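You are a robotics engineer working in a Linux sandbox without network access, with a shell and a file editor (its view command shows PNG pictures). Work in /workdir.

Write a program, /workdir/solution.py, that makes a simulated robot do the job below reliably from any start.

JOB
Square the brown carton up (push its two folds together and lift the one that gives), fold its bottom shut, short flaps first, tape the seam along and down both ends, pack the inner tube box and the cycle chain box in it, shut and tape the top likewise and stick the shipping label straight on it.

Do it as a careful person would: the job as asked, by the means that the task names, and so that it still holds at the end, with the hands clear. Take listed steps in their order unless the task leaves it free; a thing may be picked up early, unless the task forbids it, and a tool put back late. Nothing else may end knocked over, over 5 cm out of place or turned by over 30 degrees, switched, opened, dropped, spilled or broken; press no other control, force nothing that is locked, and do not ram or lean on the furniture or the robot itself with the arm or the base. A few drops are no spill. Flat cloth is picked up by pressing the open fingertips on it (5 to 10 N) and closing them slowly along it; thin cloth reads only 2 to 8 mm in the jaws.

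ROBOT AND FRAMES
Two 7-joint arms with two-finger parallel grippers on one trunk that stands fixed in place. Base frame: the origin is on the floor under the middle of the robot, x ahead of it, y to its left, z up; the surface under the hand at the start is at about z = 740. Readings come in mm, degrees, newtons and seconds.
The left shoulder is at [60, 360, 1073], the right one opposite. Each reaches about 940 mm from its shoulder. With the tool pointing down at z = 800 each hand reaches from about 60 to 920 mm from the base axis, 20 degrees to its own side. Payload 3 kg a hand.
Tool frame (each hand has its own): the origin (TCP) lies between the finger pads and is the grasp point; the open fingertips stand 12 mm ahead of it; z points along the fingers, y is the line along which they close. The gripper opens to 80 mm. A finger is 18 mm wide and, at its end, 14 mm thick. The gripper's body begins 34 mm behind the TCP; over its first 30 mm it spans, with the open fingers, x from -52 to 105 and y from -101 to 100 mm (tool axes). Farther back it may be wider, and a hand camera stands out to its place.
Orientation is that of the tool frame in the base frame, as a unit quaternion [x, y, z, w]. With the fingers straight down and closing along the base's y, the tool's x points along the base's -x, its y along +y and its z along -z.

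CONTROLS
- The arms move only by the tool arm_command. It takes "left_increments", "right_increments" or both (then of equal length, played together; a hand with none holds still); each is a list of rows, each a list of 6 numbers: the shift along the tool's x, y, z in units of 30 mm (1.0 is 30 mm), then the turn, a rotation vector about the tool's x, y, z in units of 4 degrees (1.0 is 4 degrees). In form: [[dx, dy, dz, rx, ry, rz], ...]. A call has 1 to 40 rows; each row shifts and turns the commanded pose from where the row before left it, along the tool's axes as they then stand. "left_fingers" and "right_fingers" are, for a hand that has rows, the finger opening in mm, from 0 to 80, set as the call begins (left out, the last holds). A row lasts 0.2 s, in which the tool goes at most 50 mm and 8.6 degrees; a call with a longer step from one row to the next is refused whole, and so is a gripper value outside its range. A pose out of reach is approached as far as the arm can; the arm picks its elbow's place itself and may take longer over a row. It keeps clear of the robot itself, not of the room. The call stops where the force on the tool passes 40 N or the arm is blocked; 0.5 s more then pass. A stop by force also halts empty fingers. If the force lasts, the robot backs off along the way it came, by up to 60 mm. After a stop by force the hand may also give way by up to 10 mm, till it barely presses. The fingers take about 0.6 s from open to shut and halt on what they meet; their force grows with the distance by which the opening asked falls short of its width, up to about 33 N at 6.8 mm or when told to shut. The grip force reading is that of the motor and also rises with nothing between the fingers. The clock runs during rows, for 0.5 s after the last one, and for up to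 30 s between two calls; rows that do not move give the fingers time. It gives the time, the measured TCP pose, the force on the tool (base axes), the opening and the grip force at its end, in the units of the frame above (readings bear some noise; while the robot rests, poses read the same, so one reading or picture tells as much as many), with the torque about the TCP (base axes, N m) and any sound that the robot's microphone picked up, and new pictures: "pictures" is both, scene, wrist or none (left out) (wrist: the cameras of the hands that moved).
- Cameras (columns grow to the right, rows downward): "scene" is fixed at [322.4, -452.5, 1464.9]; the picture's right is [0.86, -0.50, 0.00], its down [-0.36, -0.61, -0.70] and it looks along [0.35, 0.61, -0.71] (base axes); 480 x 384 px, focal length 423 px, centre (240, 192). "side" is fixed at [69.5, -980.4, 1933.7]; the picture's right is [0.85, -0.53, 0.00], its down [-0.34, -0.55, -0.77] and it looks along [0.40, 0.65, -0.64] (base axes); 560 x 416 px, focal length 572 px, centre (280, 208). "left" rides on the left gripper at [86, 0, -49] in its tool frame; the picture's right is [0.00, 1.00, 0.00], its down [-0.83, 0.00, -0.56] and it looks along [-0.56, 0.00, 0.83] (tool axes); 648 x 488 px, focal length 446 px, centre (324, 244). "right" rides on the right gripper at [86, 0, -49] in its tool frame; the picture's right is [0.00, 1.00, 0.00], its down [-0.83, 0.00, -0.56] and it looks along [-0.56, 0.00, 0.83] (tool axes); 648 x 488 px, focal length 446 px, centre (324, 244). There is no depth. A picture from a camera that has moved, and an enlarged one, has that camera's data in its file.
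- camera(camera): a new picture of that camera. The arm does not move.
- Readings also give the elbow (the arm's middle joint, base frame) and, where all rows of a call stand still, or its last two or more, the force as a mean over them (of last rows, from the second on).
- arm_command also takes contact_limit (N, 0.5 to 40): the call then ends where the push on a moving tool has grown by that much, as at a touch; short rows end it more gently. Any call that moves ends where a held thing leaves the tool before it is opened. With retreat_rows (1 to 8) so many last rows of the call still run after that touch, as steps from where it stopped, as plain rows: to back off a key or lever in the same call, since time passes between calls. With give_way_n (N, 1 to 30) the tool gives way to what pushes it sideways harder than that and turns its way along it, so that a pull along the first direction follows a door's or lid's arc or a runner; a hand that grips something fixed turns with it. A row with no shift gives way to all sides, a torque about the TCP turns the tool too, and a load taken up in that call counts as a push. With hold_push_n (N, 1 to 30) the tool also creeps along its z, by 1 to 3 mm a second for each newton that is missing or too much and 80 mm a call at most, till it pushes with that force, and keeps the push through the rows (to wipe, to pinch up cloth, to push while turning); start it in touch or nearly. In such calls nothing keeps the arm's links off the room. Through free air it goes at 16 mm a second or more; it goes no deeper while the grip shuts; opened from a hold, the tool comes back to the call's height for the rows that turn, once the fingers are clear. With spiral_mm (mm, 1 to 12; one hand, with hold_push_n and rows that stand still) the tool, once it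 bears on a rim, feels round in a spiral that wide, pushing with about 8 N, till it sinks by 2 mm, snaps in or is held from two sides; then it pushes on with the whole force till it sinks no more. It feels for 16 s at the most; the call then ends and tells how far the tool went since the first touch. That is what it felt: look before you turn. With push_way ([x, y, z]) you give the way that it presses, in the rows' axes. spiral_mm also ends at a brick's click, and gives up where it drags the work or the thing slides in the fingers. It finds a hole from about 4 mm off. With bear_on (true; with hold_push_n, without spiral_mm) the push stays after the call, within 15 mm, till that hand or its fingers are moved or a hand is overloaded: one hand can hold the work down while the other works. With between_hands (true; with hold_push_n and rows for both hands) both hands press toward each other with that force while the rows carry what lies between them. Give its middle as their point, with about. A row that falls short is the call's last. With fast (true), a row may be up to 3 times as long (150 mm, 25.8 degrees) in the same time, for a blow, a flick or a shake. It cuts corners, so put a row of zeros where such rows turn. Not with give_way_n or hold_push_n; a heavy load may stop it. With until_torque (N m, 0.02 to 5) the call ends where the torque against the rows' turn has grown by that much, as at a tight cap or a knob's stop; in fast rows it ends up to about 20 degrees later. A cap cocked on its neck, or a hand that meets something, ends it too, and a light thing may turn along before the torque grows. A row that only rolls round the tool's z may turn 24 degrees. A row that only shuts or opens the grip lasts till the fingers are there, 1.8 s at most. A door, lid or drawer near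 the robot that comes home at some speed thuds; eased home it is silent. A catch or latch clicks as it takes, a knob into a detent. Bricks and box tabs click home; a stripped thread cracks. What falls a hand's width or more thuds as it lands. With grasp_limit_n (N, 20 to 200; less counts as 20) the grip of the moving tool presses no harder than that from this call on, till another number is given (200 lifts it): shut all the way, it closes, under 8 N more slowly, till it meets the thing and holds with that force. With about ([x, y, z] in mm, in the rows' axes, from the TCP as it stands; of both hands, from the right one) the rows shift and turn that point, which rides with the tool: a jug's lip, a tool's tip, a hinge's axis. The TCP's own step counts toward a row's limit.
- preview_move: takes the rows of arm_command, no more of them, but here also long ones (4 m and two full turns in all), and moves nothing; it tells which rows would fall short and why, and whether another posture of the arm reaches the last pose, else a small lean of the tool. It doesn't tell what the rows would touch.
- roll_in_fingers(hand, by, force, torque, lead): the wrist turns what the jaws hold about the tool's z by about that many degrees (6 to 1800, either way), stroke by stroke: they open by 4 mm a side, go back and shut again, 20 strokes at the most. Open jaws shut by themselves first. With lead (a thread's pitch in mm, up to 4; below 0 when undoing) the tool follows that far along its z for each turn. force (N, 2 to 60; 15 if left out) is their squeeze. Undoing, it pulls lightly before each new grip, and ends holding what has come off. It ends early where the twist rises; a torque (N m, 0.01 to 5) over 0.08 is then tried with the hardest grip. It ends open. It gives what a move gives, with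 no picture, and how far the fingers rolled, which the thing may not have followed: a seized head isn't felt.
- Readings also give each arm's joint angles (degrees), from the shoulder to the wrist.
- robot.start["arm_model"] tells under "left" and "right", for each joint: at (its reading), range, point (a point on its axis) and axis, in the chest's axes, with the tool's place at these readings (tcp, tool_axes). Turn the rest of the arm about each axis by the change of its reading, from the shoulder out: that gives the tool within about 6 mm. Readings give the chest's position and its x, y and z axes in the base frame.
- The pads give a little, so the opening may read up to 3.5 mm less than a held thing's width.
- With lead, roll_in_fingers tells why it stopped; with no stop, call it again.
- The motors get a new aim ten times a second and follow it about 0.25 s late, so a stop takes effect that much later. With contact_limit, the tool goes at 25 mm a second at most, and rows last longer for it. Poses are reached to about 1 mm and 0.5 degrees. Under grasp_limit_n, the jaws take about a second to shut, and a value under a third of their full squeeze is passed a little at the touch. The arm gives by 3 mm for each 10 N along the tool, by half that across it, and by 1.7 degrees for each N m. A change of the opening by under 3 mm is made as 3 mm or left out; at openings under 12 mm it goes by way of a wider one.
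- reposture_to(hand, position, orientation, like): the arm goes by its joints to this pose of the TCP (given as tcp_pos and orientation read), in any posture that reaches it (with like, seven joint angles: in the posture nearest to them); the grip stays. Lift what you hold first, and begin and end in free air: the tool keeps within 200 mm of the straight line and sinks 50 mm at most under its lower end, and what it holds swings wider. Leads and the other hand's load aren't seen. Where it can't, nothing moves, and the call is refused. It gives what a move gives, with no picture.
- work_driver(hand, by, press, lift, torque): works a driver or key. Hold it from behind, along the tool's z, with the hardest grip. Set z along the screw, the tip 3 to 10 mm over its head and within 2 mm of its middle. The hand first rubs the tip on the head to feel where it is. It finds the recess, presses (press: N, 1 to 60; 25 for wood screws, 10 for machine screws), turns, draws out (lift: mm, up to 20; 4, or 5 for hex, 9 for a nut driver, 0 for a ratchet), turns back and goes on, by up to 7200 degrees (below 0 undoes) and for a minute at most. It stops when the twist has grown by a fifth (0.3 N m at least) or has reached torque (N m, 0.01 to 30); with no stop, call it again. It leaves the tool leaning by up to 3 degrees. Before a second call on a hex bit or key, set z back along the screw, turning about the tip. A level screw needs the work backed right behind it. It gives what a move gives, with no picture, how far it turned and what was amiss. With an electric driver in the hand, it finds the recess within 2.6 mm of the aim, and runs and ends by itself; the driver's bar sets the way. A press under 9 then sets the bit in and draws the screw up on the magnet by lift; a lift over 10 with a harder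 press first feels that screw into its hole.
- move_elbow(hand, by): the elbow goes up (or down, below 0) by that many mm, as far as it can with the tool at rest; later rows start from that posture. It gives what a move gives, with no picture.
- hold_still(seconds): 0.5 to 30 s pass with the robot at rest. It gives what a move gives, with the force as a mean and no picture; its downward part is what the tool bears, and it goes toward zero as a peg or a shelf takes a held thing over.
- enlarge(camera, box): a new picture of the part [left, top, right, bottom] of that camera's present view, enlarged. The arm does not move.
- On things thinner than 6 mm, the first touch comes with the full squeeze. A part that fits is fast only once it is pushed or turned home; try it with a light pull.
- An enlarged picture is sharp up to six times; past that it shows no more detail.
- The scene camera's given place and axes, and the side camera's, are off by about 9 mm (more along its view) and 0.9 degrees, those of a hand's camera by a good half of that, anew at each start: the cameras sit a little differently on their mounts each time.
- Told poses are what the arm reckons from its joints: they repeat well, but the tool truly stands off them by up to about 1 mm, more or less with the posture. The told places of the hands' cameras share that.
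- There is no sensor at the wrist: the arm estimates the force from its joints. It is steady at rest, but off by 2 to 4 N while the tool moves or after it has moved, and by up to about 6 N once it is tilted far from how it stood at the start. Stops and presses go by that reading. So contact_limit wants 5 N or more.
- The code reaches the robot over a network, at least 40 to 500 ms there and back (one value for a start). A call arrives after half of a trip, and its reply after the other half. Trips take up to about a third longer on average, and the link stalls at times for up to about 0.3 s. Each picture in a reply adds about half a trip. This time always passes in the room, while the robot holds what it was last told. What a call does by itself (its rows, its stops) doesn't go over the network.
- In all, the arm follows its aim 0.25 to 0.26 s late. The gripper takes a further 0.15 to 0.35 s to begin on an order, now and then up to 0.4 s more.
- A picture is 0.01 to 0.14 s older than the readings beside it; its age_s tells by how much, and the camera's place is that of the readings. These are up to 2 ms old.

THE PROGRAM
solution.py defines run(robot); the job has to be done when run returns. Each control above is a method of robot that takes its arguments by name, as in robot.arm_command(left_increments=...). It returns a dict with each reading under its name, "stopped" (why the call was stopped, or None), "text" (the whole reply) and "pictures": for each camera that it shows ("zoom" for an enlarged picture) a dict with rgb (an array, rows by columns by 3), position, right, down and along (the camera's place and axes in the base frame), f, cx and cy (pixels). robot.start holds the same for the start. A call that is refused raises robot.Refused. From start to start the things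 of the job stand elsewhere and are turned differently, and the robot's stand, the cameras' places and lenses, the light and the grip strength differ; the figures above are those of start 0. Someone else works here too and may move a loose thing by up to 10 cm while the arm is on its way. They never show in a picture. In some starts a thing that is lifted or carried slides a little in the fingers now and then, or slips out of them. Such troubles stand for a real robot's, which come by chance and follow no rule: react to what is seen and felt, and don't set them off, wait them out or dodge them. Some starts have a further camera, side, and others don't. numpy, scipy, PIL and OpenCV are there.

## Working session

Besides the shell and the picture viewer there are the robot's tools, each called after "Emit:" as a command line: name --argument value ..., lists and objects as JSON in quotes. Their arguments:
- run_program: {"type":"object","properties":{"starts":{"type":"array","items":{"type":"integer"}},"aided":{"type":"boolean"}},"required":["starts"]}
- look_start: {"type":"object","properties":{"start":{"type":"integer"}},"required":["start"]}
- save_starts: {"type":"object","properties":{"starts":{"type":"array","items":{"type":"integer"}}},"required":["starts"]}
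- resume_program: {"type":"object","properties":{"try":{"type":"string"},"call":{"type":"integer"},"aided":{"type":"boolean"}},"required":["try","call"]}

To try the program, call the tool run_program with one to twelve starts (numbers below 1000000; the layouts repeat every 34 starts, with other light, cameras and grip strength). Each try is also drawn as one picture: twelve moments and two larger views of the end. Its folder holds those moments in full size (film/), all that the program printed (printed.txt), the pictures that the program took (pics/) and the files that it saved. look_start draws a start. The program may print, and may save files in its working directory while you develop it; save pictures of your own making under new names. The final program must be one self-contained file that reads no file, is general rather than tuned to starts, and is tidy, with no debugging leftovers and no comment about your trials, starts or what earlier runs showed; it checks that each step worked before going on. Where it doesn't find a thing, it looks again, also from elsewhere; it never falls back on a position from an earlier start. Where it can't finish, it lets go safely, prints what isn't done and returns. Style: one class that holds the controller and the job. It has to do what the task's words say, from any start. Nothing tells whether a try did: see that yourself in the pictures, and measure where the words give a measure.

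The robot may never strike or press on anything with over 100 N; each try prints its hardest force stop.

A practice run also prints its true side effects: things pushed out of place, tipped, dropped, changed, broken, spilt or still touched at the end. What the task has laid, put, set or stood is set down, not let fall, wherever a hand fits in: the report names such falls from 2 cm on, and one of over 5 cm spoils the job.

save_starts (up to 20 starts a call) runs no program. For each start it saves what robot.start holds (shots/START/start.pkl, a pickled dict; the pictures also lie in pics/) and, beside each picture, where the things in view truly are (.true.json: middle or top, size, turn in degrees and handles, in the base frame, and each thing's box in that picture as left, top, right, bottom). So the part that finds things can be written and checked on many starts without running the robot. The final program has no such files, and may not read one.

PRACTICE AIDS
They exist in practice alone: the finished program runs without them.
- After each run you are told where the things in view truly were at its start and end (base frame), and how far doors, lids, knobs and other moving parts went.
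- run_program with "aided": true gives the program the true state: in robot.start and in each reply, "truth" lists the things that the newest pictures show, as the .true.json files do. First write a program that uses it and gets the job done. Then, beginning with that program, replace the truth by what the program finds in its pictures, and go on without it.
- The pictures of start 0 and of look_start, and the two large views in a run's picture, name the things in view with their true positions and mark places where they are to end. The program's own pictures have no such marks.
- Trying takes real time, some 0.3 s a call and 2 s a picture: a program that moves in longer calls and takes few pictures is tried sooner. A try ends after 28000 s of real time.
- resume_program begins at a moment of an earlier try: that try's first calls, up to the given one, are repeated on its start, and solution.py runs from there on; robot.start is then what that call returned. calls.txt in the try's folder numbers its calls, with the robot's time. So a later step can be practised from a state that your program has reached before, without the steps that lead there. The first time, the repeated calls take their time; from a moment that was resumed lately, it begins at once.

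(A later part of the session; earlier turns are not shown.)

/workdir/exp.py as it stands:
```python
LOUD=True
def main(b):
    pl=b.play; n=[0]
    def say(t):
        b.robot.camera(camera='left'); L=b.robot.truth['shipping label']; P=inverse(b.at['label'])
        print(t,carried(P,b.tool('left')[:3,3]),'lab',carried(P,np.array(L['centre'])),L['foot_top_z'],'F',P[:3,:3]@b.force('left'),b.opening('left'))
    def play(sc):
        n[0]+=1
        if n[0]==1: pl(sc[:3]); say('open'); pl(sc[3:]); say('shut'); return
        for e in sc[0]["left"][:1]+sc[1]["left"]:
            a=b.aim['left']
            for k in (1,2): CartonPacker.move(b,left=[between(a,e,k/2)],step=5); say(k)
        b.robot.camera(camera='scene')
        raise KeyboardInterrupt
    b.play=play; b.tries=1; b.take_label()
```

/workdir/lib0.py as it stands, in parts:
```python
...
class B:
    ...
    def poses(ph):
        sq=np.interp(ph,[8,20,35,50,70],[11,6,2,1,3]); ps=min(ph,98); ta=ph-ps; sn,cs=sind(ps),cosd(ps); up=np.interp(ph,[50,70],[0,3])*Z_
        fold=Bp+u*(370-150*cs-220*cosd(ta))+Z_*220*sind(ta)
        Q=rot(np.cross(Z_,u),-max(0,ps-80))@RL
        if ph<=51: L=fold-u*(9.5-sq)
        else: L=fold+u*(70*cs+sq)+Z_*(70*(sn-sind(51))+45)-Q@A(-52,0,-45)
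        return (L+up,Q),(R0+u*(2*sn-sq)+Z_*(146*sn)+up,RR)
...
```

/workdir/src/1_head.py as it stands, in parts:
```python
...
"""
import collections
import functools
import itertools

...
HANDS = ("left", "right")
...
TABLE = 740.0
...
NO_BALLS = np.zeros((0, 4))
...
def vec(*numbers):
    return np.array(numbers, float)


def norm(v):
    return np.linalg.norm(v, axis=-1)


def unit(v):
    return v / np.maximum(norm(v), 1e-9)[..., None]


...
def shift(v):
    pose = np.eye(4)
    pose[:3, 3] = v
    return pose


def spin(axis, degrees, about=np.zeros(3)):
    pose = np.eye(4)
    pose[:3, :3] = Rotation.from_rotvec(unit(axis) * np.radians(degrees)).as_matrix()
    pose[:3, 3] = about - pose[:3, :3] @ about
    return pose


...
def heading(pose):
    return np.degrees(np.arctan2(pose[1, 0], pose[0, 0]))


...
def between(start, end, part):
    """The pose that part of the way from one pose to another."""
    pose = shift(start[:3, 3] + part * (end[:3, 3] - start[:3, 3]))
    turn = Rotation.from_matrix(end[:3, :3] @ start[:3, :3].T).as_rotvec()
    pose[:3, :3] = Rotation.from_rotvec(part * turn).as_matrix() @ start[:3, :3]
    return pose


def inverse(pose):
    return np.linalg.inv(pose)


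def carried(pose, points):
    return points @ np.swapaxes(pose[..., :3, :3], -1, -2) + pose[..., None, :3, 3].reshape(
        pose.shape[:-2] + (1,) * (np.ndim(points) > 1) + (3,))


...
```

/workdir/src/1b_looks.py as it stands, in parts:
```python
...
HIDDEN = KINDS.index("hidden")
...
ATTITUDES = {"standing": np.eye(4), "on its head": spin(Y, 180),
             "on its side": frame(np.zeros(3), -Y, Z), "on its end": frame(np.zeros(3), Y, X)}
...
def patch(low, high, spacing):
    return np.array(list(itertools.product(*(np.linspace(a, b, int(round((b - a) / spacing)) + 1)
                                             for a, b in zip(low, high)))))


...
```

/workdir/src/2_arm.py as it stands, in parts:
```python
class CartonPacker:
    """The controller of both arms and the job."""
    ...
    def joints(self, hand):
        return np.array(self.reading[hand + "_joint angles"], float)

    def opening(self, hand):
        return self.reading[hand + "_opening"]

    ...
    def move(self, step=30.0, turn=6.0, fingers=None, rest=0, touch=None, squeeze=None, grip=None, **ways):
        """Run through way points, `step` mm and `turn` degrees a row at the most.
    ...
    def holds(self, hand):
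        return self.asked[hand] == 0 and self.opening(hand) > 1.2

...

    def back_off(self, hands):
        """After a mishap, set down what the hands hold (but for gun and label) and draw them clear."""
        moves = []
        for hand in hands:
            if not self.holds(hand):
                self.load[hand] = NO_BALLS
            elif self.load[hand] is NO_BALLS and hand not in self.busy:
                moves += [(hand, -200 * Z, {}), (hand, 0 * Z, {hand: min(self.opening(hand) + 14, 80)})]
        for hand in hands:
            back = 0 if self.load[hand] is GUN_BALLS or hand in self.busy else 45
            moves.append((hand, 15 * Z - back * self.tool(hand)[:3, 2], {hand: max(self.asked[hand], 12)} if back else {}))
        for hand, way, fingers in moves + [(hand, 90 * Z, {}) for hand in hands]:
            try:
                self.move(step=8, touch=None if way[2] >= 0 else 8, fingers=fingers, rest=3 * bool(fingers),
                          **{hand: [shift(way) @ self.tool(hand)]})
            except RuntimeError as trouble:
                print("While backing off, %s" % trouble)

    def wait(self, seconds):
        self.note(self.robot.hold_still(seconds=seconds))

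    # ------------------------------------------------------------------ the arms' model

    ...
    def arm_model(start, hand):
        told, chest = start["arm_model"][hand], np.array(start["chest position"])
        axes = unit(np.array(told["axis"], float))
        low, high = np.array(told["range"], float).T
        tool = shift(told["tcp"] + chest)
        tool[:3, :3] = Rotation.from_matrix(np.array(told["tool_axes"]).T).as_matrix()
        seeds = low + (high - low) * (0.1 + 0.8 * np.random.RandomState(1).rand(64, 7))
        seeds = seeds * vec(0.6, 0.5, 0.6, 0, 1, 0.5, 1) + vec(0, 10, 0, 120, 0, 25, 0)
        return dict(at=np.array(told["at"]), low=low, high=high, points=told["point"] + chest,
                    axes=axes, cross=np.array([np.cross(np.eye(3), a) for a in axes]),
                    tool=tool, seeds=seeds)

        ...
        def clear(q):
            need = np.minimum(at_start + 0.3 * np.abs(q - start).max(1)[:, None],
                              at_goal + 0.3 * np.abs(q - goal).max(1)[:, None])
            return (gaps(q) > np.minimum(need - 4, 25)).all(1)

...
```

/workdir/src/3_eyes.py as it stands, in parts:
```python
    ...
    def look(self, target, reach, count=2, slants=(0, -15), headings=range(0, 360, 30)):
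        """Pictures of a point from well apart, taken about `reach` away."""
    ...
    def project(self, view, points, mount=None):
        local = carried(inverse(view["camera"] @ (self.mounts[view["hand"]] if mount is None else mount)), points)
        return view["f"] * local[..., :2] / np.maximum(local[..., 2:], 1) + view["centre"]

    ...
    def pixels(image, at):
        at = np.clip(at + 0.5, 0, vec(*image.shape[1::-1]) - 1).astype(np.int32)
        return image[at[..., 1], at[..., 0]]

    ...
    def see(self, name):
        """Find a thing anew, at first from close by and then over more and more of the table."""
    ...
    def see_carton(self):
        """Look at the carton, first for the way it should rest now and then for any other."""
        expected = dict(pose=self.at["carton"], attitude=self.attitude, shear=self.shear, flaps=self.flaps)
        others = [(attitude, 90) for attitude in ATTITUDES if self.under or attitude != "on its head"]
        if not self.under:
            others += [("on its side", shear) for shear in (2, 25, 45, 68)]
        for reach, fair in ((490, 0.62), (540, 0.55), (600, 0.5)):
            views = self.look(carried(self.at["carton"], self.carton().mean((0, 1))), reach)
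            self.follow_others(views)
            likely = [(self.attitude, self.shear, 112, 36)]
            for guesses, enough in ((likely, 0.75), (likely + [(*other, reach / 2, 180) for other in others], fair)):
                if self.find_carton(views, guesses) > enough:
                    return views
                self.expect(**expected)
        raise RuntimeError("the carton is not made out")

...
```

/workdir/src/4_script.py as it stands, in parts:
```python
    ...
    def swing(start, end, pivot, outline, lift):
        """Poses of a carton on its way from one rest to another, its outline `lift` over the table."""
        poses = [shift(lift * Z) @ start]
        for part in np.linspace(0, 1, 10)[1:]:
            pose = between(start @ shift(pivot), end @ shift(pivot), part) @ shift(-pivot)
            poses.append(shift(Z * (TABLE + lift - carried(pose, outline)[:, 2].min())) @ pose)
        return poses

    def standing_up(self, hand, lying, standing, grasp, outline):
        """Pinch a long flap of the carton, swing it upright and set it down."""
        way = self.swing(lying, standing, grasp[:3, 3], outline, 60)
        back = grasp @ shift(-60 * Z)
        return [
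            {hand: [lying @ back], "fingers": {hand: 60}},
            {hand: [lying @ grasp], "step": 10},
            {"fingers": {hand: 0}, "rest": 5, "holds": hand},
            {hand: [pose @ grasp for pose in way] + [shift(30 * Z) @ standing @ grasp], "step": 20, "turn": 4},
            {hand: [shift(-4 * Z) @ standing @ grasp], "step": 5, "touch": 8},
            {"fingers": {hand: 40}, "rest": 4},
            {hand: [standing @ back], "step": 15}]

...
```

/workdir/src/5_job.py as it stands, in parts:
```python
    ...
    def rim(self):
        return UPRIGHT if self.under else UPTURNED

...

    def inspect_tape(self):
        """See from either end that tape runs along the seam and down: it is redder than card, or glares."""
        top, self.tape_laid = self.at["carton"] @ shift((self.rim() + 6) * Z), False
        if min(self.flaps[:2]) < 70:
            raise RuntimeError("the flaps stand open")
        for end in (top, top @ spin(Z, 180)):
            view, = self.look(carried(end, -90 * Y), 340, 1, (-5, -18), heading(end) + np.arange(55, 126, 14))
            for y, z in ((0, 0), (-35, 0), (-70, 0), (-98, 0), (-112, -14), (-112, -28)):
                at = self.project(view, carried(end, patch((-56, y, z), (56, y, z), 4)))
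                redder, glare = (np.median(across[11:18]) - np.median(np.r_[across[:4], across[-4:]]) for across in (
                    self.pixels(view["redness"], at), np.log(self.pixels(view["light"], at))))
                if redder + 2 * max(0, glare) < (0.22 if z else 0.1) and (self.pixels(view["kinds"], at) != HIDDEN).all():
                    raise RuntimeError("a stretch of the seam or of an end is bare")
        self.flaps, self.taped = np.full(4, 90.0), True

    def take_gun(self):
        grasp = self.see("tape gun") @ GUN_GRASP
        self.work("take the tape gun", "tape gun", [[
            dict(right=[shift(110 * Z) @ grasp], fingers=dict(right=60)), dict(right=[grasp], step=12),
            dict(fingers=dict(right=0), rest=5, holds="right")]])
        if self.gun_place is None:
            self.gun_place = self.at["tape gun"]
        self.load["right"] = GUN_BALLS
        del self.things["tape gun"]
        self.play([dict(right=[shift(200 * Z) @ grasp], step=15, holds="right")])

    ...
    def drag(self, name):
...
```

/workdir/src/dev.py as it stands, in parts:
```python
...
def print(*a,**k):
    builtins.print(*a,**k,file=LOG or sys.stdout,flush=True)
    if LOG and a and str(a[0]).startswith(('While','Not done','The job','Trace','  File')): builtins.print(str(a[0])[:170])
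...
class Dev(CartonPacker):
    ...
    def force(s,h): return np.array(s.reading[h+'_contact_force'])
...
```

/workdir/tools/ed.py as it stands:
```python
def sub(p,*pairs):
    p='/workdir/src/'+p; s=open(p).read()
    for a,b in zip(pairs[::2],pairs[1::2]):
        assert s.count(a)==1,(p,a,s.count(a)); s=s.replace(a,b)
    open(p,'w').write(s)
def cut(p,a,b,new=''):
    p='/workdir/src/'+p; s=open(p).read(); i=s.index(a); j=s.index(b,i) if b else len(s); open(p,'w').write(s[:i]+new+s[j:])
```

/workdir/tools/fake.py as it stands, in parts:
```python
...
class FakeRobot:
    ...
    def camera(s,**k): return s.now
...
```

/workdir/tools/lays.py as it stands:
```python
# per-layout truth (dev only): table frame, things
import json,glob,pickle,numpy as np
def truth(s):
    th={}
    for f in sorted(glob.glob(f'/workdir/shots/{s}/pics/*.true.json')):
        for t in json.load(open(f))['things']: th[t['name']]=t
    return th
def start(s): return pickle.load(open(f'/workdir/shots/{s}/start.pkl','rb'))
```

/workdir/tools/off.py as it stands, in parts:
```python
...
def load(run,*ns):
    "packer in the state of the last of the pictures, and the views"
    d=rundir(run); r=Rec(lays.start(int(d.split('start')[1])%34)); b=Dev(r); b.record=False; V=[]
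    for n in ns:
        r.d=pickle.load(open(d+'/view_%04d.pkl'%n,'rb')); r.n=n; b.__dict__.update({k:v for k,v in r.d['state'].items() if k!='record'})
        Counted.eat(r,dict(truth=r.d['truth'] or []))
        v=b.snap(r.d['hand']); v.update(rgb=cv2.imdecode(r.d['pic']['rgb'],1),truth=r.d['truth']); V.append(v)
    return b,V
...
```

```bash
cd /workdir && cat src/dev.py; cat tools/build.py tools/log.sh tools/fake.py
```

```text
# ======================= development harness =======================
import pickle, base64, time, traceback, zlib
np.set_printoptions(precision=1, suppress=True, linewidth=170)
import builtins, sys
LOG=None
def print(*a,**k):
    builtins.print(*a,**k,file=LOG or sys.stdout,flush=True)
    if LOG and a and str(a[0]).startswith(('While','Not done','The job','Trace','  File')): builtins.print(str(a[0])[:170])
def xyz(T): return '(%.0f,%.0f|%.1f)'%(*T[:2,3],heading(T))
class Counted:
    def __init__(s,r,n=0): s.r=r; s.n=n; s.start=r.start; s.Refused=r.Refused; s.truth={}; s.last=None; s.eat(r.start)
    def eat(s,a):
        for t in a.get('truth',[]): s.truth[t['name'].replace('brown carton ','').replace('brown carton','carton')]=dict(t,n=s.n)
    def __getattr__(s,k):
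        def f(**kw):
            a=getattr(s.r,k)(**kw); s.n+=1
            if a.get('pictures'): s.eat(a); s.last=a
            return a
        return f
TRUE={'tape gun':'red tape gun','label':'shipping label'}
class Dev(CartonPacker):
    verbose=1; stop_at=None; record=True
    def state(s): return {k:v for k,v in s.__dict__.items() if k not in('robot','reading','verbose','stop_at') and not callable(v)}
    def save(s,tag):
        pickle.dump((s.robot.n,s.state(),s.robot.truth),open('ck_%s.pkl'%tag,'wb'))
    def show(s,tag=''):
        print(tag,'#%d'%s.robot.n,*['%s %s F%s o%.0f'%(h[0].upper(),np.round(s.tool(h)[:3,3]).astype(int),np.round(s.force(h)).astype(int),s.opening(h)) for h in HANDS])
    def move(s,**k):
        try: CartonPacker.move(s,**k)
        except RuntimeError: s.show('   !stop'); print([l[:160] for l in s.reading['text'].splitlines() if 'reach' in l],s.joints('left'),s.joints('right')); raise
        if s.verbose>1: s.show('   '+''.join('%s%s'%(h[0],np.round(s.aim[h][:3,3]-s.tool(h)[:3,3]).astype(int)) for h in HANDS if h in k))
    def note(s,reply):
        for l in reply['text'].splitlines():
            if l.startswith('heard'): print('(%s)'%' '.join('%s%d'%(w,l.count(w)) for w in ('rip','snap','thud','click','crack') if w in l) if s.verbose<3 else l,end='')
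        return CartonPacker.note(s,reply)
    def force(s,h): return np.array(s.reading[h+'_contact_force'])
    def push(s,hand,force,way,before):
        def f():
            lever=np.cross(s.tool(hand)[:3,:3]@carried(inverse(GUN_GRASP),ROLLER),way)/1000
            if s.load[hand] is GUN_BALLS and abs(way[2])<.5: return np.subtract(before[hand+'_ft_torque'],s.reading[hand+'_ft_torque'])@lever/(lever@lever)
            return (before[hand+'_contact_force']-s.force(hand))@way
        f0=f(); o=CartonPacker.push(s,hand,force,way,before); print('[%s %.1f>%.1f %+.0fmm o%+.1f]'%(hand[0],f0,f(),o[:3,3]@way,s.opening(hand)-before[hand+'_opening']),end=''); return o
    def pixels(s,image,at):
        r=CartonPacker.pixels(image,at)
        if at.shape==(29,2) and sys._getframe(1).f_code.co_name in('inspect_tape','<genexpr>') and image.dtype!=np.uint8:
            if image is not getattr(Dev,'red',None): r2=np.log(r); print('/%.2f'%(np.median(r2[11:18])-np.median(np.r_[r2[:4],r2[-4:]])),end='')
            else: print(' %.2f'%(np.median(r[11:18])-np.median(np.r_[r[:4],r[-4:]])),end='')
        return r
    def snap(s,hand):
        v=CartonPacker.snap(s,hand); v['n']=s.robot.n; Dev.red=v['redness']
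        if s.record:
            p=s.robot.last['pictures'][hand]
            if s.load['right'] is GUN_BALLS and s.robot.truth.get('red tape gun',{}).get('n')==s.robot.n: print('(gun %s)'%(carried(inverse(s.tool('right')@inverse(GUN_GRASP)),np.array(s.robot.truth['red tape gun']['centre']))-29*Z),end='')
            pickle.dump(dict(hand=hand,n=s.robot.n,pic={k:(cv2.imencode('.png',x)[1] if k=='rgb' else x) for k,x in p.items()},reading={k:x for k,x in s.reading.items() if k not in('pictures','text','truth')},truth=s.robot.last.get('truth'),state={k:x for k,x in s.state().items() if k not in('arms','random')}),open('view_%04d.pkl'%s.robot.n,'wb'))
        return v
    def prepare(s,what,scripts,costs=0.0,ignore=()):
        t=time.process_time(); rate=s.rate; got=[]
        def spy(*a,**k):
            r=rate(*a,**k); got.append(r); return r
        s.rate=spy
        try: i=CartonPacker.prepare(s,what,scripts,costs,ignore)
        except RuntimeError: print('  FAILED',what,np.sort([x for x,_ in got[0]])[::-1][:5]); s.why(scripts[np.argmax([x for x,_ in got[0]])],ignore); raise
        finally: del s.rate
        if s.verbose: print('  %s: %d/%d score %.0f #%d'%(what,i,len(scripts),got[0][i][0],s.robot.n),end=' ')
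        return i
    def why(s,script,ignore=('carton',)):
        line=timeline(script); best={}
        for h,w in line.items():
            held=np.vstack([s.hand_balls(h)]); c=carried(w,held[:,:3]); o=h+':'
            for k,pl in {**{k:[v] for k,v in s.room.items()},**s.things}.items():
                g=s.gap(c,held[:,3],pl)
                if k not in ignore and g.min()<25: o+=' %s %.0f@%d'%(k,g.min(),g.argmin())
            f=s.postures(h,[w],40,list(s.room)+list(s.things),(np.zeros((1,3)),vec(0)))[0]
            if f:
                sc,q=f[0]; a=s.arms[h]; m=np.minimum(q-a['low'],a['high']-q); m[:,3]=np.minimum(m[:,3],q[:,3]-35); k,j=np.unravel_index(m.argmin(),m.shape); g=s.own_gap(*s.balls(h,q))
                o+=' | arm %.0f q%d %.0f@%d/%d own %.0f@%d miss %.0f'%(sc,j+1,m.min(),k,len(w),g.min(),g.argmin(),norm(s.forward(h,q)[0][:,:3,3]-w[:,:3,3]).max()); best[h]=q
            else: o+=' | no posture'
            print('   ',o)
        if len(best)==2:
            g=s.apart(*(s.balls(h,q) for h,q in best.items())); L=17; g[:,L:,L:]=99; print('    pair %.0f'%g.min(),np.unravel_index(g.argmin(),g.shape))
    def true_carton(s,n0):
        T={k:t for k,t in s.robot.truth.items() if t['n']>n0}
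        if not T: return ''
        P=carried(s.at['carton'],s.carton()); C=P.mean(1); e=[]
        for k,t in T.items():
            if k=='carton' or k.endswith('wall'): d=t['centre']-C[:4]; e.append(d[norm(d).argmin()])
        return ' err %s'%np.mean(e,0) if e else '' , ' '.join('%s=%.0f'%(''.join(w[0] if w!='back' else 'K' for w in n.split()),t['now']) for n,t in sorted(T.items()) if 'now' in t and ('flap' not in n or 2<abs(t['now'])<88) and n not in ('back wall',))
    def find_carton(s,views,guesses):
        q=CartonPacker.find_carton(s,views,guesses)
        print('\n    C q%.2f'%q,s.attitude,xyz(s.at['carton']),'sh %.0f'%s.shear,np.round(s.flaps).astype(int),*s.true_carton(min(v['n'] for v in views)-1),'#%d'%s.robot.n); return q
    def find(s,name,views,near,radius,turn=180):
        ok=CartonPacker.find(s,name,views,near,radius,turn); t=s.robot.truth.get(TRUE.get(name,name))
        if not ok: print('<%s?>'%name,end='')
        elif t: T=place(*t['centre'][:2],t['yaw']); print('<%s %s %.1f>'%(name[:5],(inverse(T)@s.at[name])[:2,3],wrap(heading(s.at[name])-heading(T),180 if name in GOODS else 360)),end='')
        return ok
    def fit(s,views,model,colours,pose,*a,**k):
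        r=CartonPacker.fit(s,views,model,colours,pose,*a,**k)
        if model is hanging_label:
            h,=s.busy; D=inverse(s.tool(h)@inverse(s.label_grip)@frame(np.zeros(3),X,Y))@r[0]; print('\n    TWIST %.1f'%heading(D),D[:3,3],'sag',r[1],'share %.2f'%r[2],'#%d'%s.robot.n)
        return r
    def press_label(s):
        CartonPacker.press_label(s); t=s.robot.truth.get('shipping label'); print('LABEL %.1f'%wrap(heading(s.label_spot)-heading(s.at['carton']),180),carried(inverse(s.at['carton']),s.label_spot[:3,3]),t and t.get('yaw'))
    def edges(s,view,parts,colours,reach):
        r=CartonPacker.edges(s,view,parts,colours,reach)
        if reach==10: print('{%d/%d}'%(len(r[0][0]),r[1]),end='')
        return r
    def next_step(s):
        r=CartonPacker.next_step(s)
        if r and getattr(s,'told',None)!=s.robot.n:
            s.told=s.robot.n; s.save(s.robot.n); print('== %s #%d t%.0f cpu%.0f'%(r[0],s.robot.n,s.reading['clock'],time.process_time()))
            if s.stop_at and s.stop_at in r[0]: raise KeyboardInterrupt
        return r
    def survey(s):
        if 'carton' not in s.at: CartonPacker.survey(s)
def run(robot):
    global LOG
    r=Counted(robot); LOG=None if globals().get('LOUD') else open('log.txt','w')
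    if 'arm_model' not in r.start: r.start=dict(pickle.loads(zlib.decompress(base64.b64decode(START))),**r.start)
    if STATE:
        r.n,d,tr=pickle.loads(zlib.decompress(base64.b64decode(STATE))); r.truth=dict(tr,**r.truth)
        if 'left_tcp_pos' not in r.start: r.start=dict(r.start,**robot.hold_still(seconds=0.5)); r.n+=1
    b=Dev(r)
    if STATE: b.__dict__.update(d); b.told=None; b.load={h:GUN_BALLS if len(v) else NO_BALLS for h,v in b.load.items()}
    try: main(b)
    except KeyboardInterrupt: pass
    except Exception:
        print(''.join(traceback.format_exc().splitlines(True)[-9:])[-900:]); b.show(); print(b.reading['text'][-300:]); r.camera(camera='side')
#!/usr/bin/env python3
# build.py [RUN:TAG]  -> dev solution.py ;  build.py final
import sys,glob,pickle,zlib,base64,re
src=''.join(open(f).read() for f in sorted(glob.glob('/workdir/src/[0-9]*.py')))
if sys.argv[1:]==['final']: open('/workdir/solution.py','w').write(src); sys.exit()
enc=lambda b:repr(base64.b64encode(zlib.compress(b)))
state='None'; s=9
if len(sys.argv)>1:
    r,tag=sys.argv[1].split(':'); d=sorted(glob.glob(f'/workdir/runs/{r}'+('' if '_' in r else '_*')))[0]; s=int(d.split('start')[1])%34
    b=open(glob.glob(f'{d}/**/ck_{tag}.pkl',recursive=True)[0],'rb').read(); state=enc(b); print('resume',d.split('/')[-1],'call',pickle.loads(b)[0])
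st=pickle.load(open(f'/workdir/shots/{s}/start.pkl','rb'))
open('/workdir/solution.py','w').write(src+open('/workdir/src/dev.py').read()+'STATE=%s\nSTART=%s\n'%(state,enc(pickle.dumps({k:st[k] for k in('arm_model','chest position')})))+open('/workdir/exp.py').read())
#!/bin/bash
# log.sh RUN : the dev log without the per-move lines
sed -E 's/ *[lr]\[[^]]*\]([lr]\[[^]]*\])? #[0-9]* L \[[^]]*\] F\[[^]]*\] o[0-9]* R \[[^]]*\] F\[[^]]*\] o[0-9]*//g; s/ 0\.00//g' /workdir/runs/$1*/log.txt | grep -v '^ *$'
# kinematics-only robot: fake.py layouts...  (runs the planning of the whole job with perfect outcomes)
import sys,glob,os,io,contextlib
os.environ['OMP_NUM_THREADS']=os.environ['OPENBLAS_NUM_THREADS']='1'
sys.path.insert(0,'/workdir/tools')
import lays
exec(''.join(open(f).read() for f in sorted(glob.glob('/workdir/src/[0-9]*.py')))+open('/workdir/src/dev.py').read())
class FakeRobot:
    class Refused(Exception): pass
    def __init__(s,n): s.start=lays.start(n); s.now={k:v for k,v in s.start.items() if k!='pictures'}; s.now['text']=''; s.k=CartonPacker(s); s.n=0
    def set(s,h,q):
        T=s.k.forward(h,q)[0][0]; s.now=dict(s.now,**{h+'_tcp_pos':T[:3,3],h+'_orientation':Rotation.from_matrix(T[:3,:3]).as_quat(),h+'_joint angles':q[0]}); s.k.reading=s.now
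    def arm_command(s,**kw):
        s.n+=1
        for h in HANDS:
            if h+'_increments' in kw:
                T=s.k.tool(h); q=s.k.joints(h)[None]
                for r in np.array(kw[h+'_increments']):
                    D=shift(r[:3]*30); D[:3,:3]=Rotation.from_rotvec(r[3:]*4,degrees=True).as_matrix(); T=T@D
                    if r.any(): q,e=s.k.solve(h,T,q,2); assert e[0]<3,'fell short'
                s.set(h,s.k.solve(h,T,q,4)[0]); s.now[h+'_opening']=max(3,kw.get(h+'_fingers',s.now[h+'_opening']))
        return s.now
    def reposture_to(s,hand,like,**k): s.n+=1; s.set(hand,np.array([like])); return s.now
    def hold_still(s,**k): return s.now
    def camera(s,**k): return s.now
class Fake(Dev):
    def snap(s,hand): s.robot.n+=2; return hand
    def survey(s): s.look(s.bench,490,4)
    def follow_others(s,v): pass
    def in_place(s,*a): return True
    def push(s,*a): return np.eye(4)
    def save(s,t): pass
    def inspect_tape(s):
        top=s.at['carton']@shift((s.rim()+6)*Z); s.tape_laid=False; s.taped=True
        for end in (top,top@spin(Z,180)):
            try: s.look(carried(end,-90*Y),340,1,(-5,-18),heading(end)+np.arange(55,126,14))
            except RuntimeError: s.log+=' [noend]'
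    def see_twist(s,h): s.log+='' if len(s.look(carried(s.tool(h)@inverse(s.label_grip),60*Z),380,1))>1 else ' [notwist]'
    def press_label(s): CartonPacker.press_label(s)
    def holds(s,h): return s.asked[h]==0 and (s.inplay or s.load[h] is GUN_BALLS)
    inplay=False
    def play(s,sc):
        s.inplay=True; Dev.play(s,sc); s.inplay=False; pass
    def find(s,name,views,near,*a):
        s.mark(name,near); s.log+='' if len(views)>1 or a[0]==70 else ' [1view]'; return True
    def search(s,v,m,near,*a): return near@shift(37*Y*(a[0]==70)),1
    def seen_inside(s,name): return s.packed==name and CartonPacker.seen_inside(s,name)
    packed=None
    def work(s,what,thing,*a):
        r=CartonPacker.work(s,what,thing,*a)
        if what[:4]=='pack': s.packed=thing
        if what[:4]=='drag': s.log+=' DRAG'
        return r
    def fit(s,v,m,c,pose): return pose,(),1
    def find_carton(s,views,*a):
        P=s.at['carton']
        if s.attitude=='standing' and abs(wrap(heading(P)-40))>90: P=P@spin(Z,180)
        s.expect(P); s.log+='' if len(views)>1 else ' [1view]'
        if s.tab(P) not in s.log[-70:]: s.log+=' '+s.tab(P)
        return 1
    def next_step(s): return CartonPacker.next_step(s)
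    def tab(s,P): return '(%.0f,%.0f|%.0f)'%(*(inverse(s.table)@P)[:2,3],heading(P))
    def prepare(s,what,*a,**k):
        f=io.StringIO()
        try:
            with contextlib.redirect_stdout(f): i=Dev.prepare(s,what,*a,**k)
        except RuntimeError:
            if what[:5] in('hold ','carry'): s.log+=' no-'+what[:5]; raise
            s.log+=f.getvalue().strip(); raise KeyboardInterrupt
        sc=float(f.getvalue().split('score')[-1].split()[0])
        if sc<LOW: s.log+=' %s:%.0f'%(what[:4].strip(),sc)
        return i
LOW=int(os.environ.get('LOW',99))
BASE={1:(-425,-525),3:(-425,-575),6:(-425,-525),8:(-375,-525),18:(-425,-525),23:(-425,-525),32:(-475,-525)}
def make(n):
    T=lays.truth(n); b=Fake(FakeRobot(n)); b.log=''
    if 'red tape gun' in T: g=T['red tape gun']; F=place(*g['centre'][:2],g['yaw']-5)@shift(vec(-227,758,0))
    else: F=place(*-vec(*BASE[n]),0)
    b.table=F; big=lambda lo,hi:block(F,lo,hi)
    b.room['left']=big((-3e3,8,0),(3e3,99,3e3))[[4]]; b.room['back']=big((708,0,0),(999,1,1))[[3]]; b.edge=-big((13,0,0),(99,1,1))[3]
    L=F@shift(vec(457,-440,0))@spin(Z,-2)
    b.room['leaflet']=np.vstack([block(L@spin(Y,35),(-3,-280,0),(300,280,325))[[1,3,4]],[[0,0,1,1010]]])
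    for k in ('inner tube box','cycle chain box','label','tape gun'):
        t=T.get(TRUE.get(k,k)) or dict(centre=carried(F,vec(227,-758,29)),yaw=heading(F)+5); b.mark(k,place(*t['centre'][:2],t['yaw']))
    c=T['brown carton inside']; b.expect(place(*c['top'][:2],c['yaw'])@shift(vec(75,40,0))); b.bench=b.at['carton'][:3,3]
    return b
def one(n):
    b=make(n); t=time.process_time(); f=io.StringIO()
    try:
        with contextlib.redirect_stdout(f): b.run()
    except KeyboardInterrupt: pass
    except Exception as e: b.log+=' !! '+''.join(traceback.format_exc().splitlines(True)[-5:])
    return '%d #%d %.0fs%s %s'%(n,b.robot.n,time.process_time()-t,b.log,f.getvalue().strip().replace('The job is done.','OK'))
if __name__=='__main__':
    from multiprocessing import Pool
    for r in Pool(2).imap(one,[int(a) for a in sys.argv[1:]] or range(34)): builtins.print(r,flush=True)
```

```bash
cd /workdir && printf 'def main(b):\n    b.run()\n' > exp.py && tools/log.sh 081_start19 | sed -n '/packing the inner/,/folding the top.s short/p' | cut -c1-420; ls runs/081_start19; grep -n "force on the tool passed\|stopped" runs/081_start19/calls.txt | head
```

```text
== packing the inner tube box #308 t678 cpu129
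<inner [-0.3 -0. ] 0.6>  pack the inner tube box: 33/96 score 19 #318 {96/106}
    C q0.90 standing (652,144|-15.3) sh 88 [1 1 1 0]  err [-0.7 -0.8 -0.2] lw=92 rw=92 #337
== packing the cycle chain box #337 t729 cpu132
<cycle [-0.6  0.4] -0.3>  drag the cycle chain box: 169/288 score 14 #344 {76/78}   !stop #351 L [480 505 787] F[ 0  0 -1] o12 R [ 524  -79 1115] F[ 1 -2 -1] o58
[] [-140.3  -33.2  137.3  152.3   22.7   -5.9   50.4] [ 33.1  -9.1  -3.7 126.1   9.1  50.5 -35.6]
While packing the cycle chain box, a move fell short: stopped in row 1 (left hand): the force on the tool passed its limit at 53 N (the readings are from after the stop); the commanded pose is now the measured one; looking again.
    C q0.89 standing (651,143|-15.2) sh 88 [ 0  1  0 -1]  err [-0.1 -0.2 -0.2] lw=92 #362
== packing the cycle chain box #362 t770 cpu136
<cycle [0.2 0. ] -0.2>  drag the cycle chain box: 28/288 score 15 #372 {73/73}   !stop #377 L [486 506 787] F[ 2  1 -1] o12 R [ 652 -114 1115] F[ 0 -1 -1] o58
[] [-130.8  -38.6  127.6  145.    20.7   15.8   82. ] [ 10.9  12.    8.8  98.4  13.7  65.3 -75.9]
While packing the cycle chain box, a move fell short: stopped in row 5 (left hand): the force on the tool passed its limit at 47 N (the readings are from after the stop); the commanded pose is now the measured one; looking again.
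    C q0.91 standing (652,143|-15.2) sh 88 [ 1 11  1 12]  err [-0.3 -0.4 -0.2] lw=92 rw=92 #388
== packing the cycle chain box #388 t824 cpu148
<cycle [-0.5 -0.1] -0.4>  drag the cycle chain box: 172/288 score 16 #398 {73/73}[l 9.8>9.8 +0mm o+0.3]
    C q0.89 standing (652,144|-15.3) sh 88 [2 1 1 0]  err [-0.9 -0.6 -0.2] lw=92 rw=92 #412
== packing the cycle chain box #412 t864 cpu152
<cycle [-0.3 -0.4] 0.1>  pack the cycle chain box: 0/56 score 20 #425 {105/105}(thud1)
    C q0.85 standing (652,144|-15.0) sh 87 [1 6 0 1]  err [-0.3 -0.8  0.8] lw=92 rw=92 #444
== folding the top's short flaps #444 t920 cpu154
calls.txt
ck_108.pkl
ck_145.pkl
ck_166.pkl
ck_248.pkl
ck_263.pkl
ck_286.pkl
ck_308.pkl
ck_32.pkl
ck_337.pkl
ck_362.pkl
ck_388.pkl
ck_412.pkl
ck_444.pkl
ck_465.pkl
ck_49.pkl
ck_500.pkl
ck_520.pkl
ck_597.pkl
ck_612.pkl
ck_636.pkl
ck_660.pkl
ck_682.pkl
ck_71.pkl
ck_89.pkl
film
film.png
log.txt
pics
printed.txt
solution.py
view_0004.pkl
view_0007.pkl
view_0010.pkl
view_0013.pkl
view_0016.pkl
view_0019.pkl
view_0023.pkl
view_0025.pkl
view_0028.pkl
view_0032.pkl
view_0036.pkl
view_0038.pkl
view_0047.pkl
view_0049.pkl
view_0053.pkl
view_0055.pkl
view_0069.pkl
view_0071.pkl
view_0075.pkl
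view_0087.pkl
view_0089.pkl
view_0094.pkl
view_0096.pkl
view_0106.pkl
view_0108.pkl
view_0113.pkl
view_0115.pkl
view_0143.pkl
view_0145.pkl
view_0150.pkl
view_0152.pkl
view_0164.pkl
view_0166.pkl
view_0171.pkl
view_0173.pkl
view_0176.pkl
view_0197.pkl
view_0240.pkl
view_0246.pkl
view_0248.pkl
view_0253.pkl
view_0257.pkl
view_0261.pkl
view_0263.pkl
view_0268.pkl
view_0270.pkl
view_0282.pkl
view_0286.pkl
view_0293.pkl
view_0306.pkl
view_0308.pkl
view_0312.pkl
view_0314.pkl
view_0320.pkl
view_0330.pkl
view_0335.pkl
view_0337.pkl
view_0340.pkl
view_0343.pkl
view_0346.pkl
view_0360.pkl
view_0362.pkl
view_0365.pkl
view_0368.pkl
view_0371.pkl
view_0374.pkl
view_0385.pkl
view_0388.pkl
view_0391.pkl
view_0394.pkl
view_0397.pkl
view_0400.pkl
view_0410.pkl
view_0412.pkl
view_0415.pkl
view_0420.pkl
view_0422.pkl
view_0427.pkl
view_0437.pkl
view_0442.pkl
view_0444.pkl
view_0450.pkl
view_0452.pkl
view_0463.pkl
view_0465.pkl
view_0470.pkl
view_0472.pkl
view_0498.pkl
view_0500.pkl
view_0504.pkl
view_0506.pkl
view_0518.pkl
view_0520.pkl
view_0524.pkl
view_0526.pkl
view_0529.pkl
view_0549.pkl
view_0590.pkl
view_0595.pkl
view_0597.pkl
view_0603.pkl
view_0607.pkl
view_0610.pkl
view_0612.pkl
view_0615.pkl
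view_0618.pkl
view_0622.pkl
view_0634.pkl
view_0636.pkl
view_0640.pkl
view_0643.pkl
view_0647.pkl
view_0655.pkl
view_0658.pkl
view_0660.pkl
view_0665.pkl
view_0667.pkl
view_0671.pkl
view_0687.pkl
view_0689.pkl
view_0716.pkl
view_0718.pkl
```

```bash
cd /workdir && tools/log.sh 081_start24 | cut -c1-420 | head -40; nproc; free -g
```

```text
<inner [0.8 1.7] 1.8><cycle [-7.3  1.8] -0.8><label [-0.6 -0.3] 0.6><tape  [4.6 7.1] 0.2>
    C q0.53 on its side (629,-387|-57.7) sh 0 [1 0 0 0]  err [-1.2  5.   1.2] lw=2 #20
<inner [-1.2  0.8] 0.0><cycle [-0.3  2.4] 0.2><label [-1.1  0.7] 0.3><tape  [0.9 1. ] -0.1>
    C q1.00 on its side (629,-382|-58.0) sh 1 [ 1  1  1 -1]  err [-1.  -0.7  1.6] lw=2 rw=2 #34
== squaring the carton #34 t47 cpu15
  slide the carton: 4/170 score 11 #36 {179/179}{113/114}
    C q0.99 on its side (473,-341|-131.6) sh 2 [ 0  1  1 -1]  err [-1.4 -0.   0.5] lw=2 rw=2 #51
== squaring the carton #51 t100 cpu33
  square the carton: 0/1 score 3 #53 {169/170}{151/152}
    C q0.88 on its side (396,-425|-132.0) sh 82 [ 0  1  2 -1]  err [-0.2  0.2  0.3] lw=83 rw=83 #73
== standing the carton up, bottom uppermost #73 t164 cpu51
  stand the carton up: 59/64 score 2 #78 {148/163}   !stop #84 L [ 279  300 1271] F[-2  0 -1] o40 R [ 308 -361  931] F[2 2 0] o3
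[] [ -8.  -58.3  10.8 134.    9.4 103.7  -0.2] [ 18.2   1.8  32.1 169.6 -66.3  93.8  81.6]
While standing the carton up, bottom uppermost, a move fell short: stopped in row 4 (right hand): the arm was blocked (arm near the robot's body); the commanded pose is now the measured one; looking again.
(thud1)
    C q0.03 on its side (279,-478|-116.4) sh 89 [ 0  1  1 -1]  err [  64.7  403.5 -663.5]  #97
    C q0.27 on its side (308,-693|169.8) sh 46 [ 0  1  2 -1]  err [  34.2  728.2 -586.8]  #97
    C q0.04 on its side (277,-465|-107.6) sh 87 [ 0  1  2 -1]  err [  82.5  384.7 -663.5]  #103
    C q0.11 standing (360,-706|-0.4) sh 93 [ 45 -15  -3   2]  err [  32.6  619.8 -705.5]  #103
    C q0.06 on its side (297,-391|-93.0) sh 74 [ 0  1  2 -1]  err [  95.2  396.9 -586.8]  #109
    C q0.08 standing (312,-741|44.1) sh 90 [ 29  30 -16   2]  err [ 158.5  686.5 -705.5]  #109
Not done: standing the carton up, bottom uppermost and what follows it (the carton is not made out).
2
               total        used        free      shared  buff/cache   available
Mem:               3           0           3           0           0           3
Swap:              0           0           0
```

```bash
cd /workdir && cat tools/ed.py && cat > /tmp/e1.py <<'EOF'
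import sys; sys.path.insert(0,'/workdir/tools')
from ed import *
cut('2_arm.py','    def back_off(self, hands):','    def wait(self','''    def back_off(self, hands):
        """After a mishap, set down what the hands hold (but for gun and label) and draw them clear."""
        def go(hand, way, **how):
            try:
                self.move(step=8, rest=3, **how, **{hand: [shift(way) @ self.tool(hand)]})
            except RuntimeError as trouble:
                print("While backing off, %s" % trouble)

        for hand in hands:
            if not self.holds(hand):
                self.load[hand] = NO_BALLS
        for hand in [hand for hand in hands if self.load[hand] is NO_BALLS and hand not in self.busy]:
            if self.holds(hand):
                go(hand, -200 * Z, touch=8)
                go(hand, 0 * Z, fingers={hand: np.clip(self.opening(hand) + 14, 40, 80)})
                go(hand, -70 * self.tool(hand)[:3, 2])
            else:
                go(hand, 12 * Z - 55 * self.tool(hand)[:3, 2], fingers={hand: max(self.asked[hand], 20)})
        for hand in hands:
            go(hand, 100 * Z)

''')
sub('2_arm.py','''        tool = shift(told["tcp"] + chest)
''','''        high[3] -= 5                                     # the elbow is stopped short of its range
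        tool = shift(told["tcp"] + chest)
''')
sub('3_eyes.py','''        others = [(attitude, 90) for attitude in ATTITUDES if self.under or attitude != "on its head"]
''','''        may_be_upturned = self.under and (self.attitude != "standing" or min(self.flaps) < 45)
        others = [(attitude, 90) for attitude in ATTITUDES if may_be_upturned or attitude != "on its head"]
''')
cut('5_job.py','    def inspect_tape(self):','    def take_gun(self','''    def inspect_tape(self):
        """See from either end that tape runs along the seam and down: it is redder than card, or glares."""
        top, self.tape_laid = self.at["carton"] @ shift((self.rim() + 6) * Z), False
        if min(self.flaps[:2]) < 70:
            raise RuntimeError("the flaps stand open")
        for end in (top, top @ spin(Z, 180)):
            view = self.look_at_end(end)
            wall_in_sight = carried(inverse(end), view["camera"][:3, 3])[1] < -160
            for y, z in [(0, 0), (-35, 0), (-70, 0), (-98, 0)] + [(-112, -14), (-112, -28)] * int(wall_in_sight):
                at = self.project(view, carried(end, patch((-56, y, z), (56, y, z), 4)))
                redder, glare = (np.median(across[11:18]) - np.median(np.r_[across[:4], across[-4:]]) for across in (
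                    self.pixels(view["redness"], at), np.log(self.pixels(view["light"], at))))
                if redder + 2 * max(0, glare) < (0.22 if z else 0.1) and (self.pixels(view["kinds"], at) != HIDDEN).all():
                    raise RuntimeError("a stretch of the seam or of an end is bare")
        self.flaps, self.taped = np.full(4, 90.0), True

    def look_at_end(self, end):
        """A picture of the top's end at -y: from in front of it, or else from wherever a hand gets."""
        target = carried(end, -90 * Y)
        for reach, slants, aside in ((340, (-5, -18), 35), (260, (5, -10, -25), 49)):
            with contextlib.suppress(RuntimeError):
                return self.look(target, reach, 1, slants, heading(end) + 90 + np.arange(-aside, aside + 1, 14))[0]
        return self.look(target, 380, 1)[0]

''')
sub('1_head.py','import collections\n','import collections\nimport contextlib\n')
sub('4_script.py','''        way = self.swing(lying, standing, grasp[:3, 3], outline, 60)
''','''        way = self.swing(lying, standing, grasp[:3, 3], outline, np.linspace(30, 60, 10))
''')
cut('4_script.py','''        poses = [shift(lift * Z) @ start]''','''    def standing_up''','''        poses = []
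        for part, up in zip(np.linspace(0, 1, 10), lift + np.zeros(10)):
            pose = between(start @ shift(pivot), end @ shift(pivot), part) @ shift(-pivot)
            poses.append(shift(Z * (TABLE + up - carried(pose, outline)[:, 2].min())) @ pose)
        return poses

''')
EOF
python3 /tmp/e1.py && python3 - <<'EOF'
import re
s=open('/workdir/tools/fake.py').read()
s=s.replace('''            try: s.look(carried(end,-90*Y),340,1,(-5,-18),heading(end)+np.arange(55,126,14))
            except RuntimeError: s.log+=' [noend]\'''','''            h=s.look_at_end(end); c=carried(inverse(end)@s.tool(h),vec(86,0,-49))
            if c[1]>-160: s.log+=' [noend]'
            elif norm(c+90*Y)<300: s.log+=' [near]\'''')
open('/workdir/tools/fake.py','w').write(s)
EOF
grep -n "noend" -B3 -A2 tools/fake.py; sed -n '/def swing/,/def standing_up/p' src/4_script.py
```

```text
def sub(p,*pairs):
    p='/workdir/src/'+p; s=open(p).read()
    for a,b in zip(pairs[::2],pairs[1::2]):
        assert s.count(a)==1,(p,a,s.count(a)); s=s.replace(a,b)
    open(p,'w').write(s)
def cut(p,a,b,new=''):
    p='/workdir/src/'+p; s=open(p).read(); i=s.index(a); j=s.index(b,i) if b else len(s); open(p,'w').write(s[:i]+new+s[j:])
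33-        top=s.at['carton']@shift((s.rim()+6)*Z); s.tape_laid=False; s.taped=True
34-        for end in (top,top@spin(Z,180)):
35-            h=s.look_at_end(end); c=carried(inverse(end)@s.tool(h),vec(86,0,-49))
36:            if c[1]>-160: s.log+=' [noend]'
37-            elif norm(c+90*Y)<300: s.log+=' [near]'
38-    def see_twist(s,h): s.log+='' if len(s.look(carried(s.tool(h)@inverse(s.label_grip),60*Z),380,1))>1 else ' [notwist]'
    def swing(start, end, pivot, outline, lift):
        """Poses of a carton on its way from one rest to another, its outline `lift` over the table."""
        poses = []
        for part, up in zip(np.linspace(0, 1, 10), lift + np.zeros(10)):
            pose = between(start @ shift(pivot), end @ shift(pivot), part) @ shift(-pivot)
            poses.append(shift(Z * (TABLE + up - carried(pose, outline)[:, 2].min())) @ pose)
        return poses

    def standing_up(self, hand, lying, standing, grasp, outline):
```

```bash
cd /workdir && grep -n "look_at_end\|may_be_upturned\|high\[3\]\|contextlib" src/*.py && sed -n '/def back_off/,/def wait/p' src/2_arm.py
```

```text
src/1_head.py:8:import contextlib
src/2_arm.py:156:        high[3] -= 5                                     # the elbow is stopped short of its range
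src/3_eyes.py:293:        may_be_upturned = self.under and (self.attitude != "standing" or min(self.flaps) < 45)
src/3_eyes.py:294:        others = [(attitude, 90) for attitude in ATTITUDES if may_be_upturned or attitude != "on its head"]
src/5_job.py:185:            view = self.look_at_end(end)
src/5_job.py:195:    def look_at_end(self, end):
src/5_job.py:199:            with contextlib.suppress(RuntimeError):
    def back_off(self, hands):
        """After a mishap, set down what the hands hold (but for gun and label) and draw them clear."""
        def go(hand, way, **how):
            try:
                self.move(step=8, rest=3, **how, **{hand: [shift(way) @ self.tool(hand)]})
            except RuntimeError as trouble:
                print("While backing off, %s" % trouble)

        for hand in hands:
            if not self.holds(hand):
                self.load[hand] = NO_BALLS
        for hand in [hand for hand in hands if self.load[hand] is NO_BALLS and hand not in self.busy]:
            if self.holds(hand):
                go(hand, -200 * Z, touch=8)
                go(hand, 0 * Z, fingers={hand: np.clip(self.opening(hand) + 14, 40, 80)})
                go(hand, -70 * self.tool(hand)[:3, 2])
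            else:
                go(hand, 12 * Z - 55 * self.tool(hand)[:3, 2], fingers={hand: max(self.asked[hand], 20)})
        for hand in hands:
            go(hand, 100 * Z)

    def wait(self, seconds):
```

```bash
cd /workdir && (LOW=6 nohup python3 tools/fake.py 12 14 24 27 29 17 7 3 > /tmp/fake1.txt 2>&1 &) ; cat > exp.py <<'EOF'
LOUD=True
def main(b):
    def play(sc):
        h,=[k for k in sc[0] if k in HANDS]
        CartonPacker.play(b,sc[:2]); print(b.joints(h), b.tool(h)[:3,2])
        a=b.aim[h]; d=sc[2][h][0][:3,3]-a[:3,3]
        for up in (10,13,15,16,17,18,19):
            b.move(step=2,**{h:[shift(unit(d)*up)@a]}); print(up,b.tool(h)[2,3],b.force(h),b.opening(h))
        b.robot.camera(camera=h)
        raise KeyboardInterrupt
    b.play=play; b.tries=2; b.see('cycle chain box'); b.drag('cycle chain box')
EOF
python3 tools/build.py 081_start19:362
```

```text
resume 081_start19 call 362
```

Emit:
resume_program --try "081_start19" --call 362 --aided true

```text
start 19: the program ran to its end; ended at 794 s after 19 calls; force stops 1, the hardest at 53 N; side effects: spares chain is still touched; picture: runs/086_start19/film.png
truly, at the start (base frame, mm): brown carton middle [578.0, 195.0, 742.0], turned -90.0 degrees; inner tube box middle [575.0, 374.0, 764.0], turned -10.0 degrees; brown carton inside top [538.0, 195.0, 818.0], turned -90.0 degrees; cycle chain box middle [483.0, 513.0, 756.0], turned -170.0 degrees; shipping label middle [683.0, 435.0, 815.0], turned -90.0 degrees; brown carton back bottom flap middle [494.0, 45.0, 751.0], turned to 0.0 degrees (shut 90.0, open 0.0); brown carton back wall middle [578.0, 45.0, 751.0], turned to 178.0 degrees (shut 90.0, open 0.0); brown carton back top flap middle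 [662.0, 45.0, 751.0], turned to 0.0 degrees (shut 90.0, open 0.0); red tape gun middle [602.0, -183.0, 769.0], turned 5.0 degrees; brown carton front bottom flap middle [494.0, 195.0, 742.0], turned to 0.0 degrees (shut 90.0, open 0.0); brown carton left bottom flap middle [498.0, 230.0, 748.0], turned to 0.0 degrees (shut 90.0, open 0.0); brown carton left wall middle [578.0, 230.0, 748.0], turned to 2.0 degrees (shut 90.0, open 0.0); brown carton front top flap middle [662.0, 195.0, 742.0], turned to 0.0 degrees (shut 90.0, open 0.0); brown carton left top flap middle [658.0, 230.0, 748.0], turned to 0.0 degrees (shut 90.0, open 0.0); label feeder middle [709.0, 435.0, 777.0], turned -90.0 degrees
truly, at the end (base frame, mm): brown carton middle [578.0, 166.0, 787.0], turned 75.0 degrees; inner tube box middle [644.0, 114.0, 770.0], turned -16.0 degrees; brown carton inside top [652.0, 146.0, 748.0], turned 75.0 degrees; cycle chain box middle [484.0, 514.0, 756.0], turned -170.0 degrees; shipping label middle [683.0, 435.0, 815.0], turned -90.0 degrees; label feeder middle [709.0, 435.0, 777.0], turned -90.0 degrees; brown carton left top flap middle [622.0, 35.0, 867.0], turned to 0.1 degrees (shut 90.0, open 0.0); brown carton right wall middle [681.0, 251.0, 787.0], turned to 92.3 degrees (shut 90.0, open 0.0); brown carton right top flap middle [681.0, 251.0, 867.0], turned to 0.0 degrees (shut 90.0, open 0.0); brown carton back top flap middle [724.0, 120.0, 871.0], turned to 0.2 degrees (shut 90.0, open 0.0); brown carton right bottom flap middle [669.0, 215.0, 745.0], turned to 89.7 degrees (shut 90.0, open 0.0); red tape gun middle [603.0, -183.0, 769.0], turned 5.0 degrees; brown carton left wall middle [622.0, 35.0, 787.0], turned to 92.3 degrees (shut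 90.0, open 0.0); brown carton front top flap middle [579.0, 166.0, 871.0], turned to 1.4 degrees (shut 90.0, open 0.0); brown carton front bottom flap middle [615.0, 156.0, 742.0], turned to 90.0 degrees (shut 90.0, open 0.0); brown carton back wall middle [724.0, 120.0, 787.0], turned to 87.7 degrees (shut 90.0, open 0.0)
truly, parts that move: brown carton back bottom flap turns from 90 (shut) to 0 (open) degrees: 0 at the start, -2.1 to 90.3 on the way, 90 at the end; brown carton back wall turns from 90 (shut) to 0 (open) degrees: 178 at the start, 45 to 178 on the way, 87.7 at the end; brown carton back top flap turns from 90 (shut) to 0 (open) degrees: 0 at the start, -1.8 to 1.6 on the way, 0.2 at the end; brown carton front bottom flap turns from 90 (shut) to 0 (open) degrees: 0 at the start, -1.3 to 90.3 on the way, 90 at the end; brown carton left bottom flap turns from 90 (shut) to 0 (open) degrees: 0 at the start, 0 to 116 on the way, 89.7 at the end; brown carton left wall turns from 90 (shut) to 0 (open) degrees: 2 at the start, 2 to 135 on the way, 92.3 at the end; brown carton front top flap turns from 90 (shut) to 0 (open) degrees: 0 at the start, 0 to 1.9 on the way, 1.4 at the end; brown carton left top flap turns from 90 (shut) to 0 (open) degrees: 0 at the start, 0 to 0.1 on the way, 0.1 at the end
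<cycle [-0.4  0.3] -0.2>  drag the cycle chain box: 172/288 score 17 #369 {73/73}[-123.3  -42.8  122.3  144.5   34.3   19.6   71.9] [-0.1  0.4 -0.9]
10 790.8 [-0.3  1.5 -1.1] 11.6
13 787.4 [ 0.3  1.8 -0.6] 11.6
15 786.4 [-0.5  2.   3.4] 11.8
16 786.4 [-0.6  2.2  6.1] 11.8
17 786.3 [-1.2  2.1  9.1] 11.8
18 786.2 [-1.7  2.2 12.3] 11.9
19 786.2 [-2.2  2.4 15.1] 11.9
```

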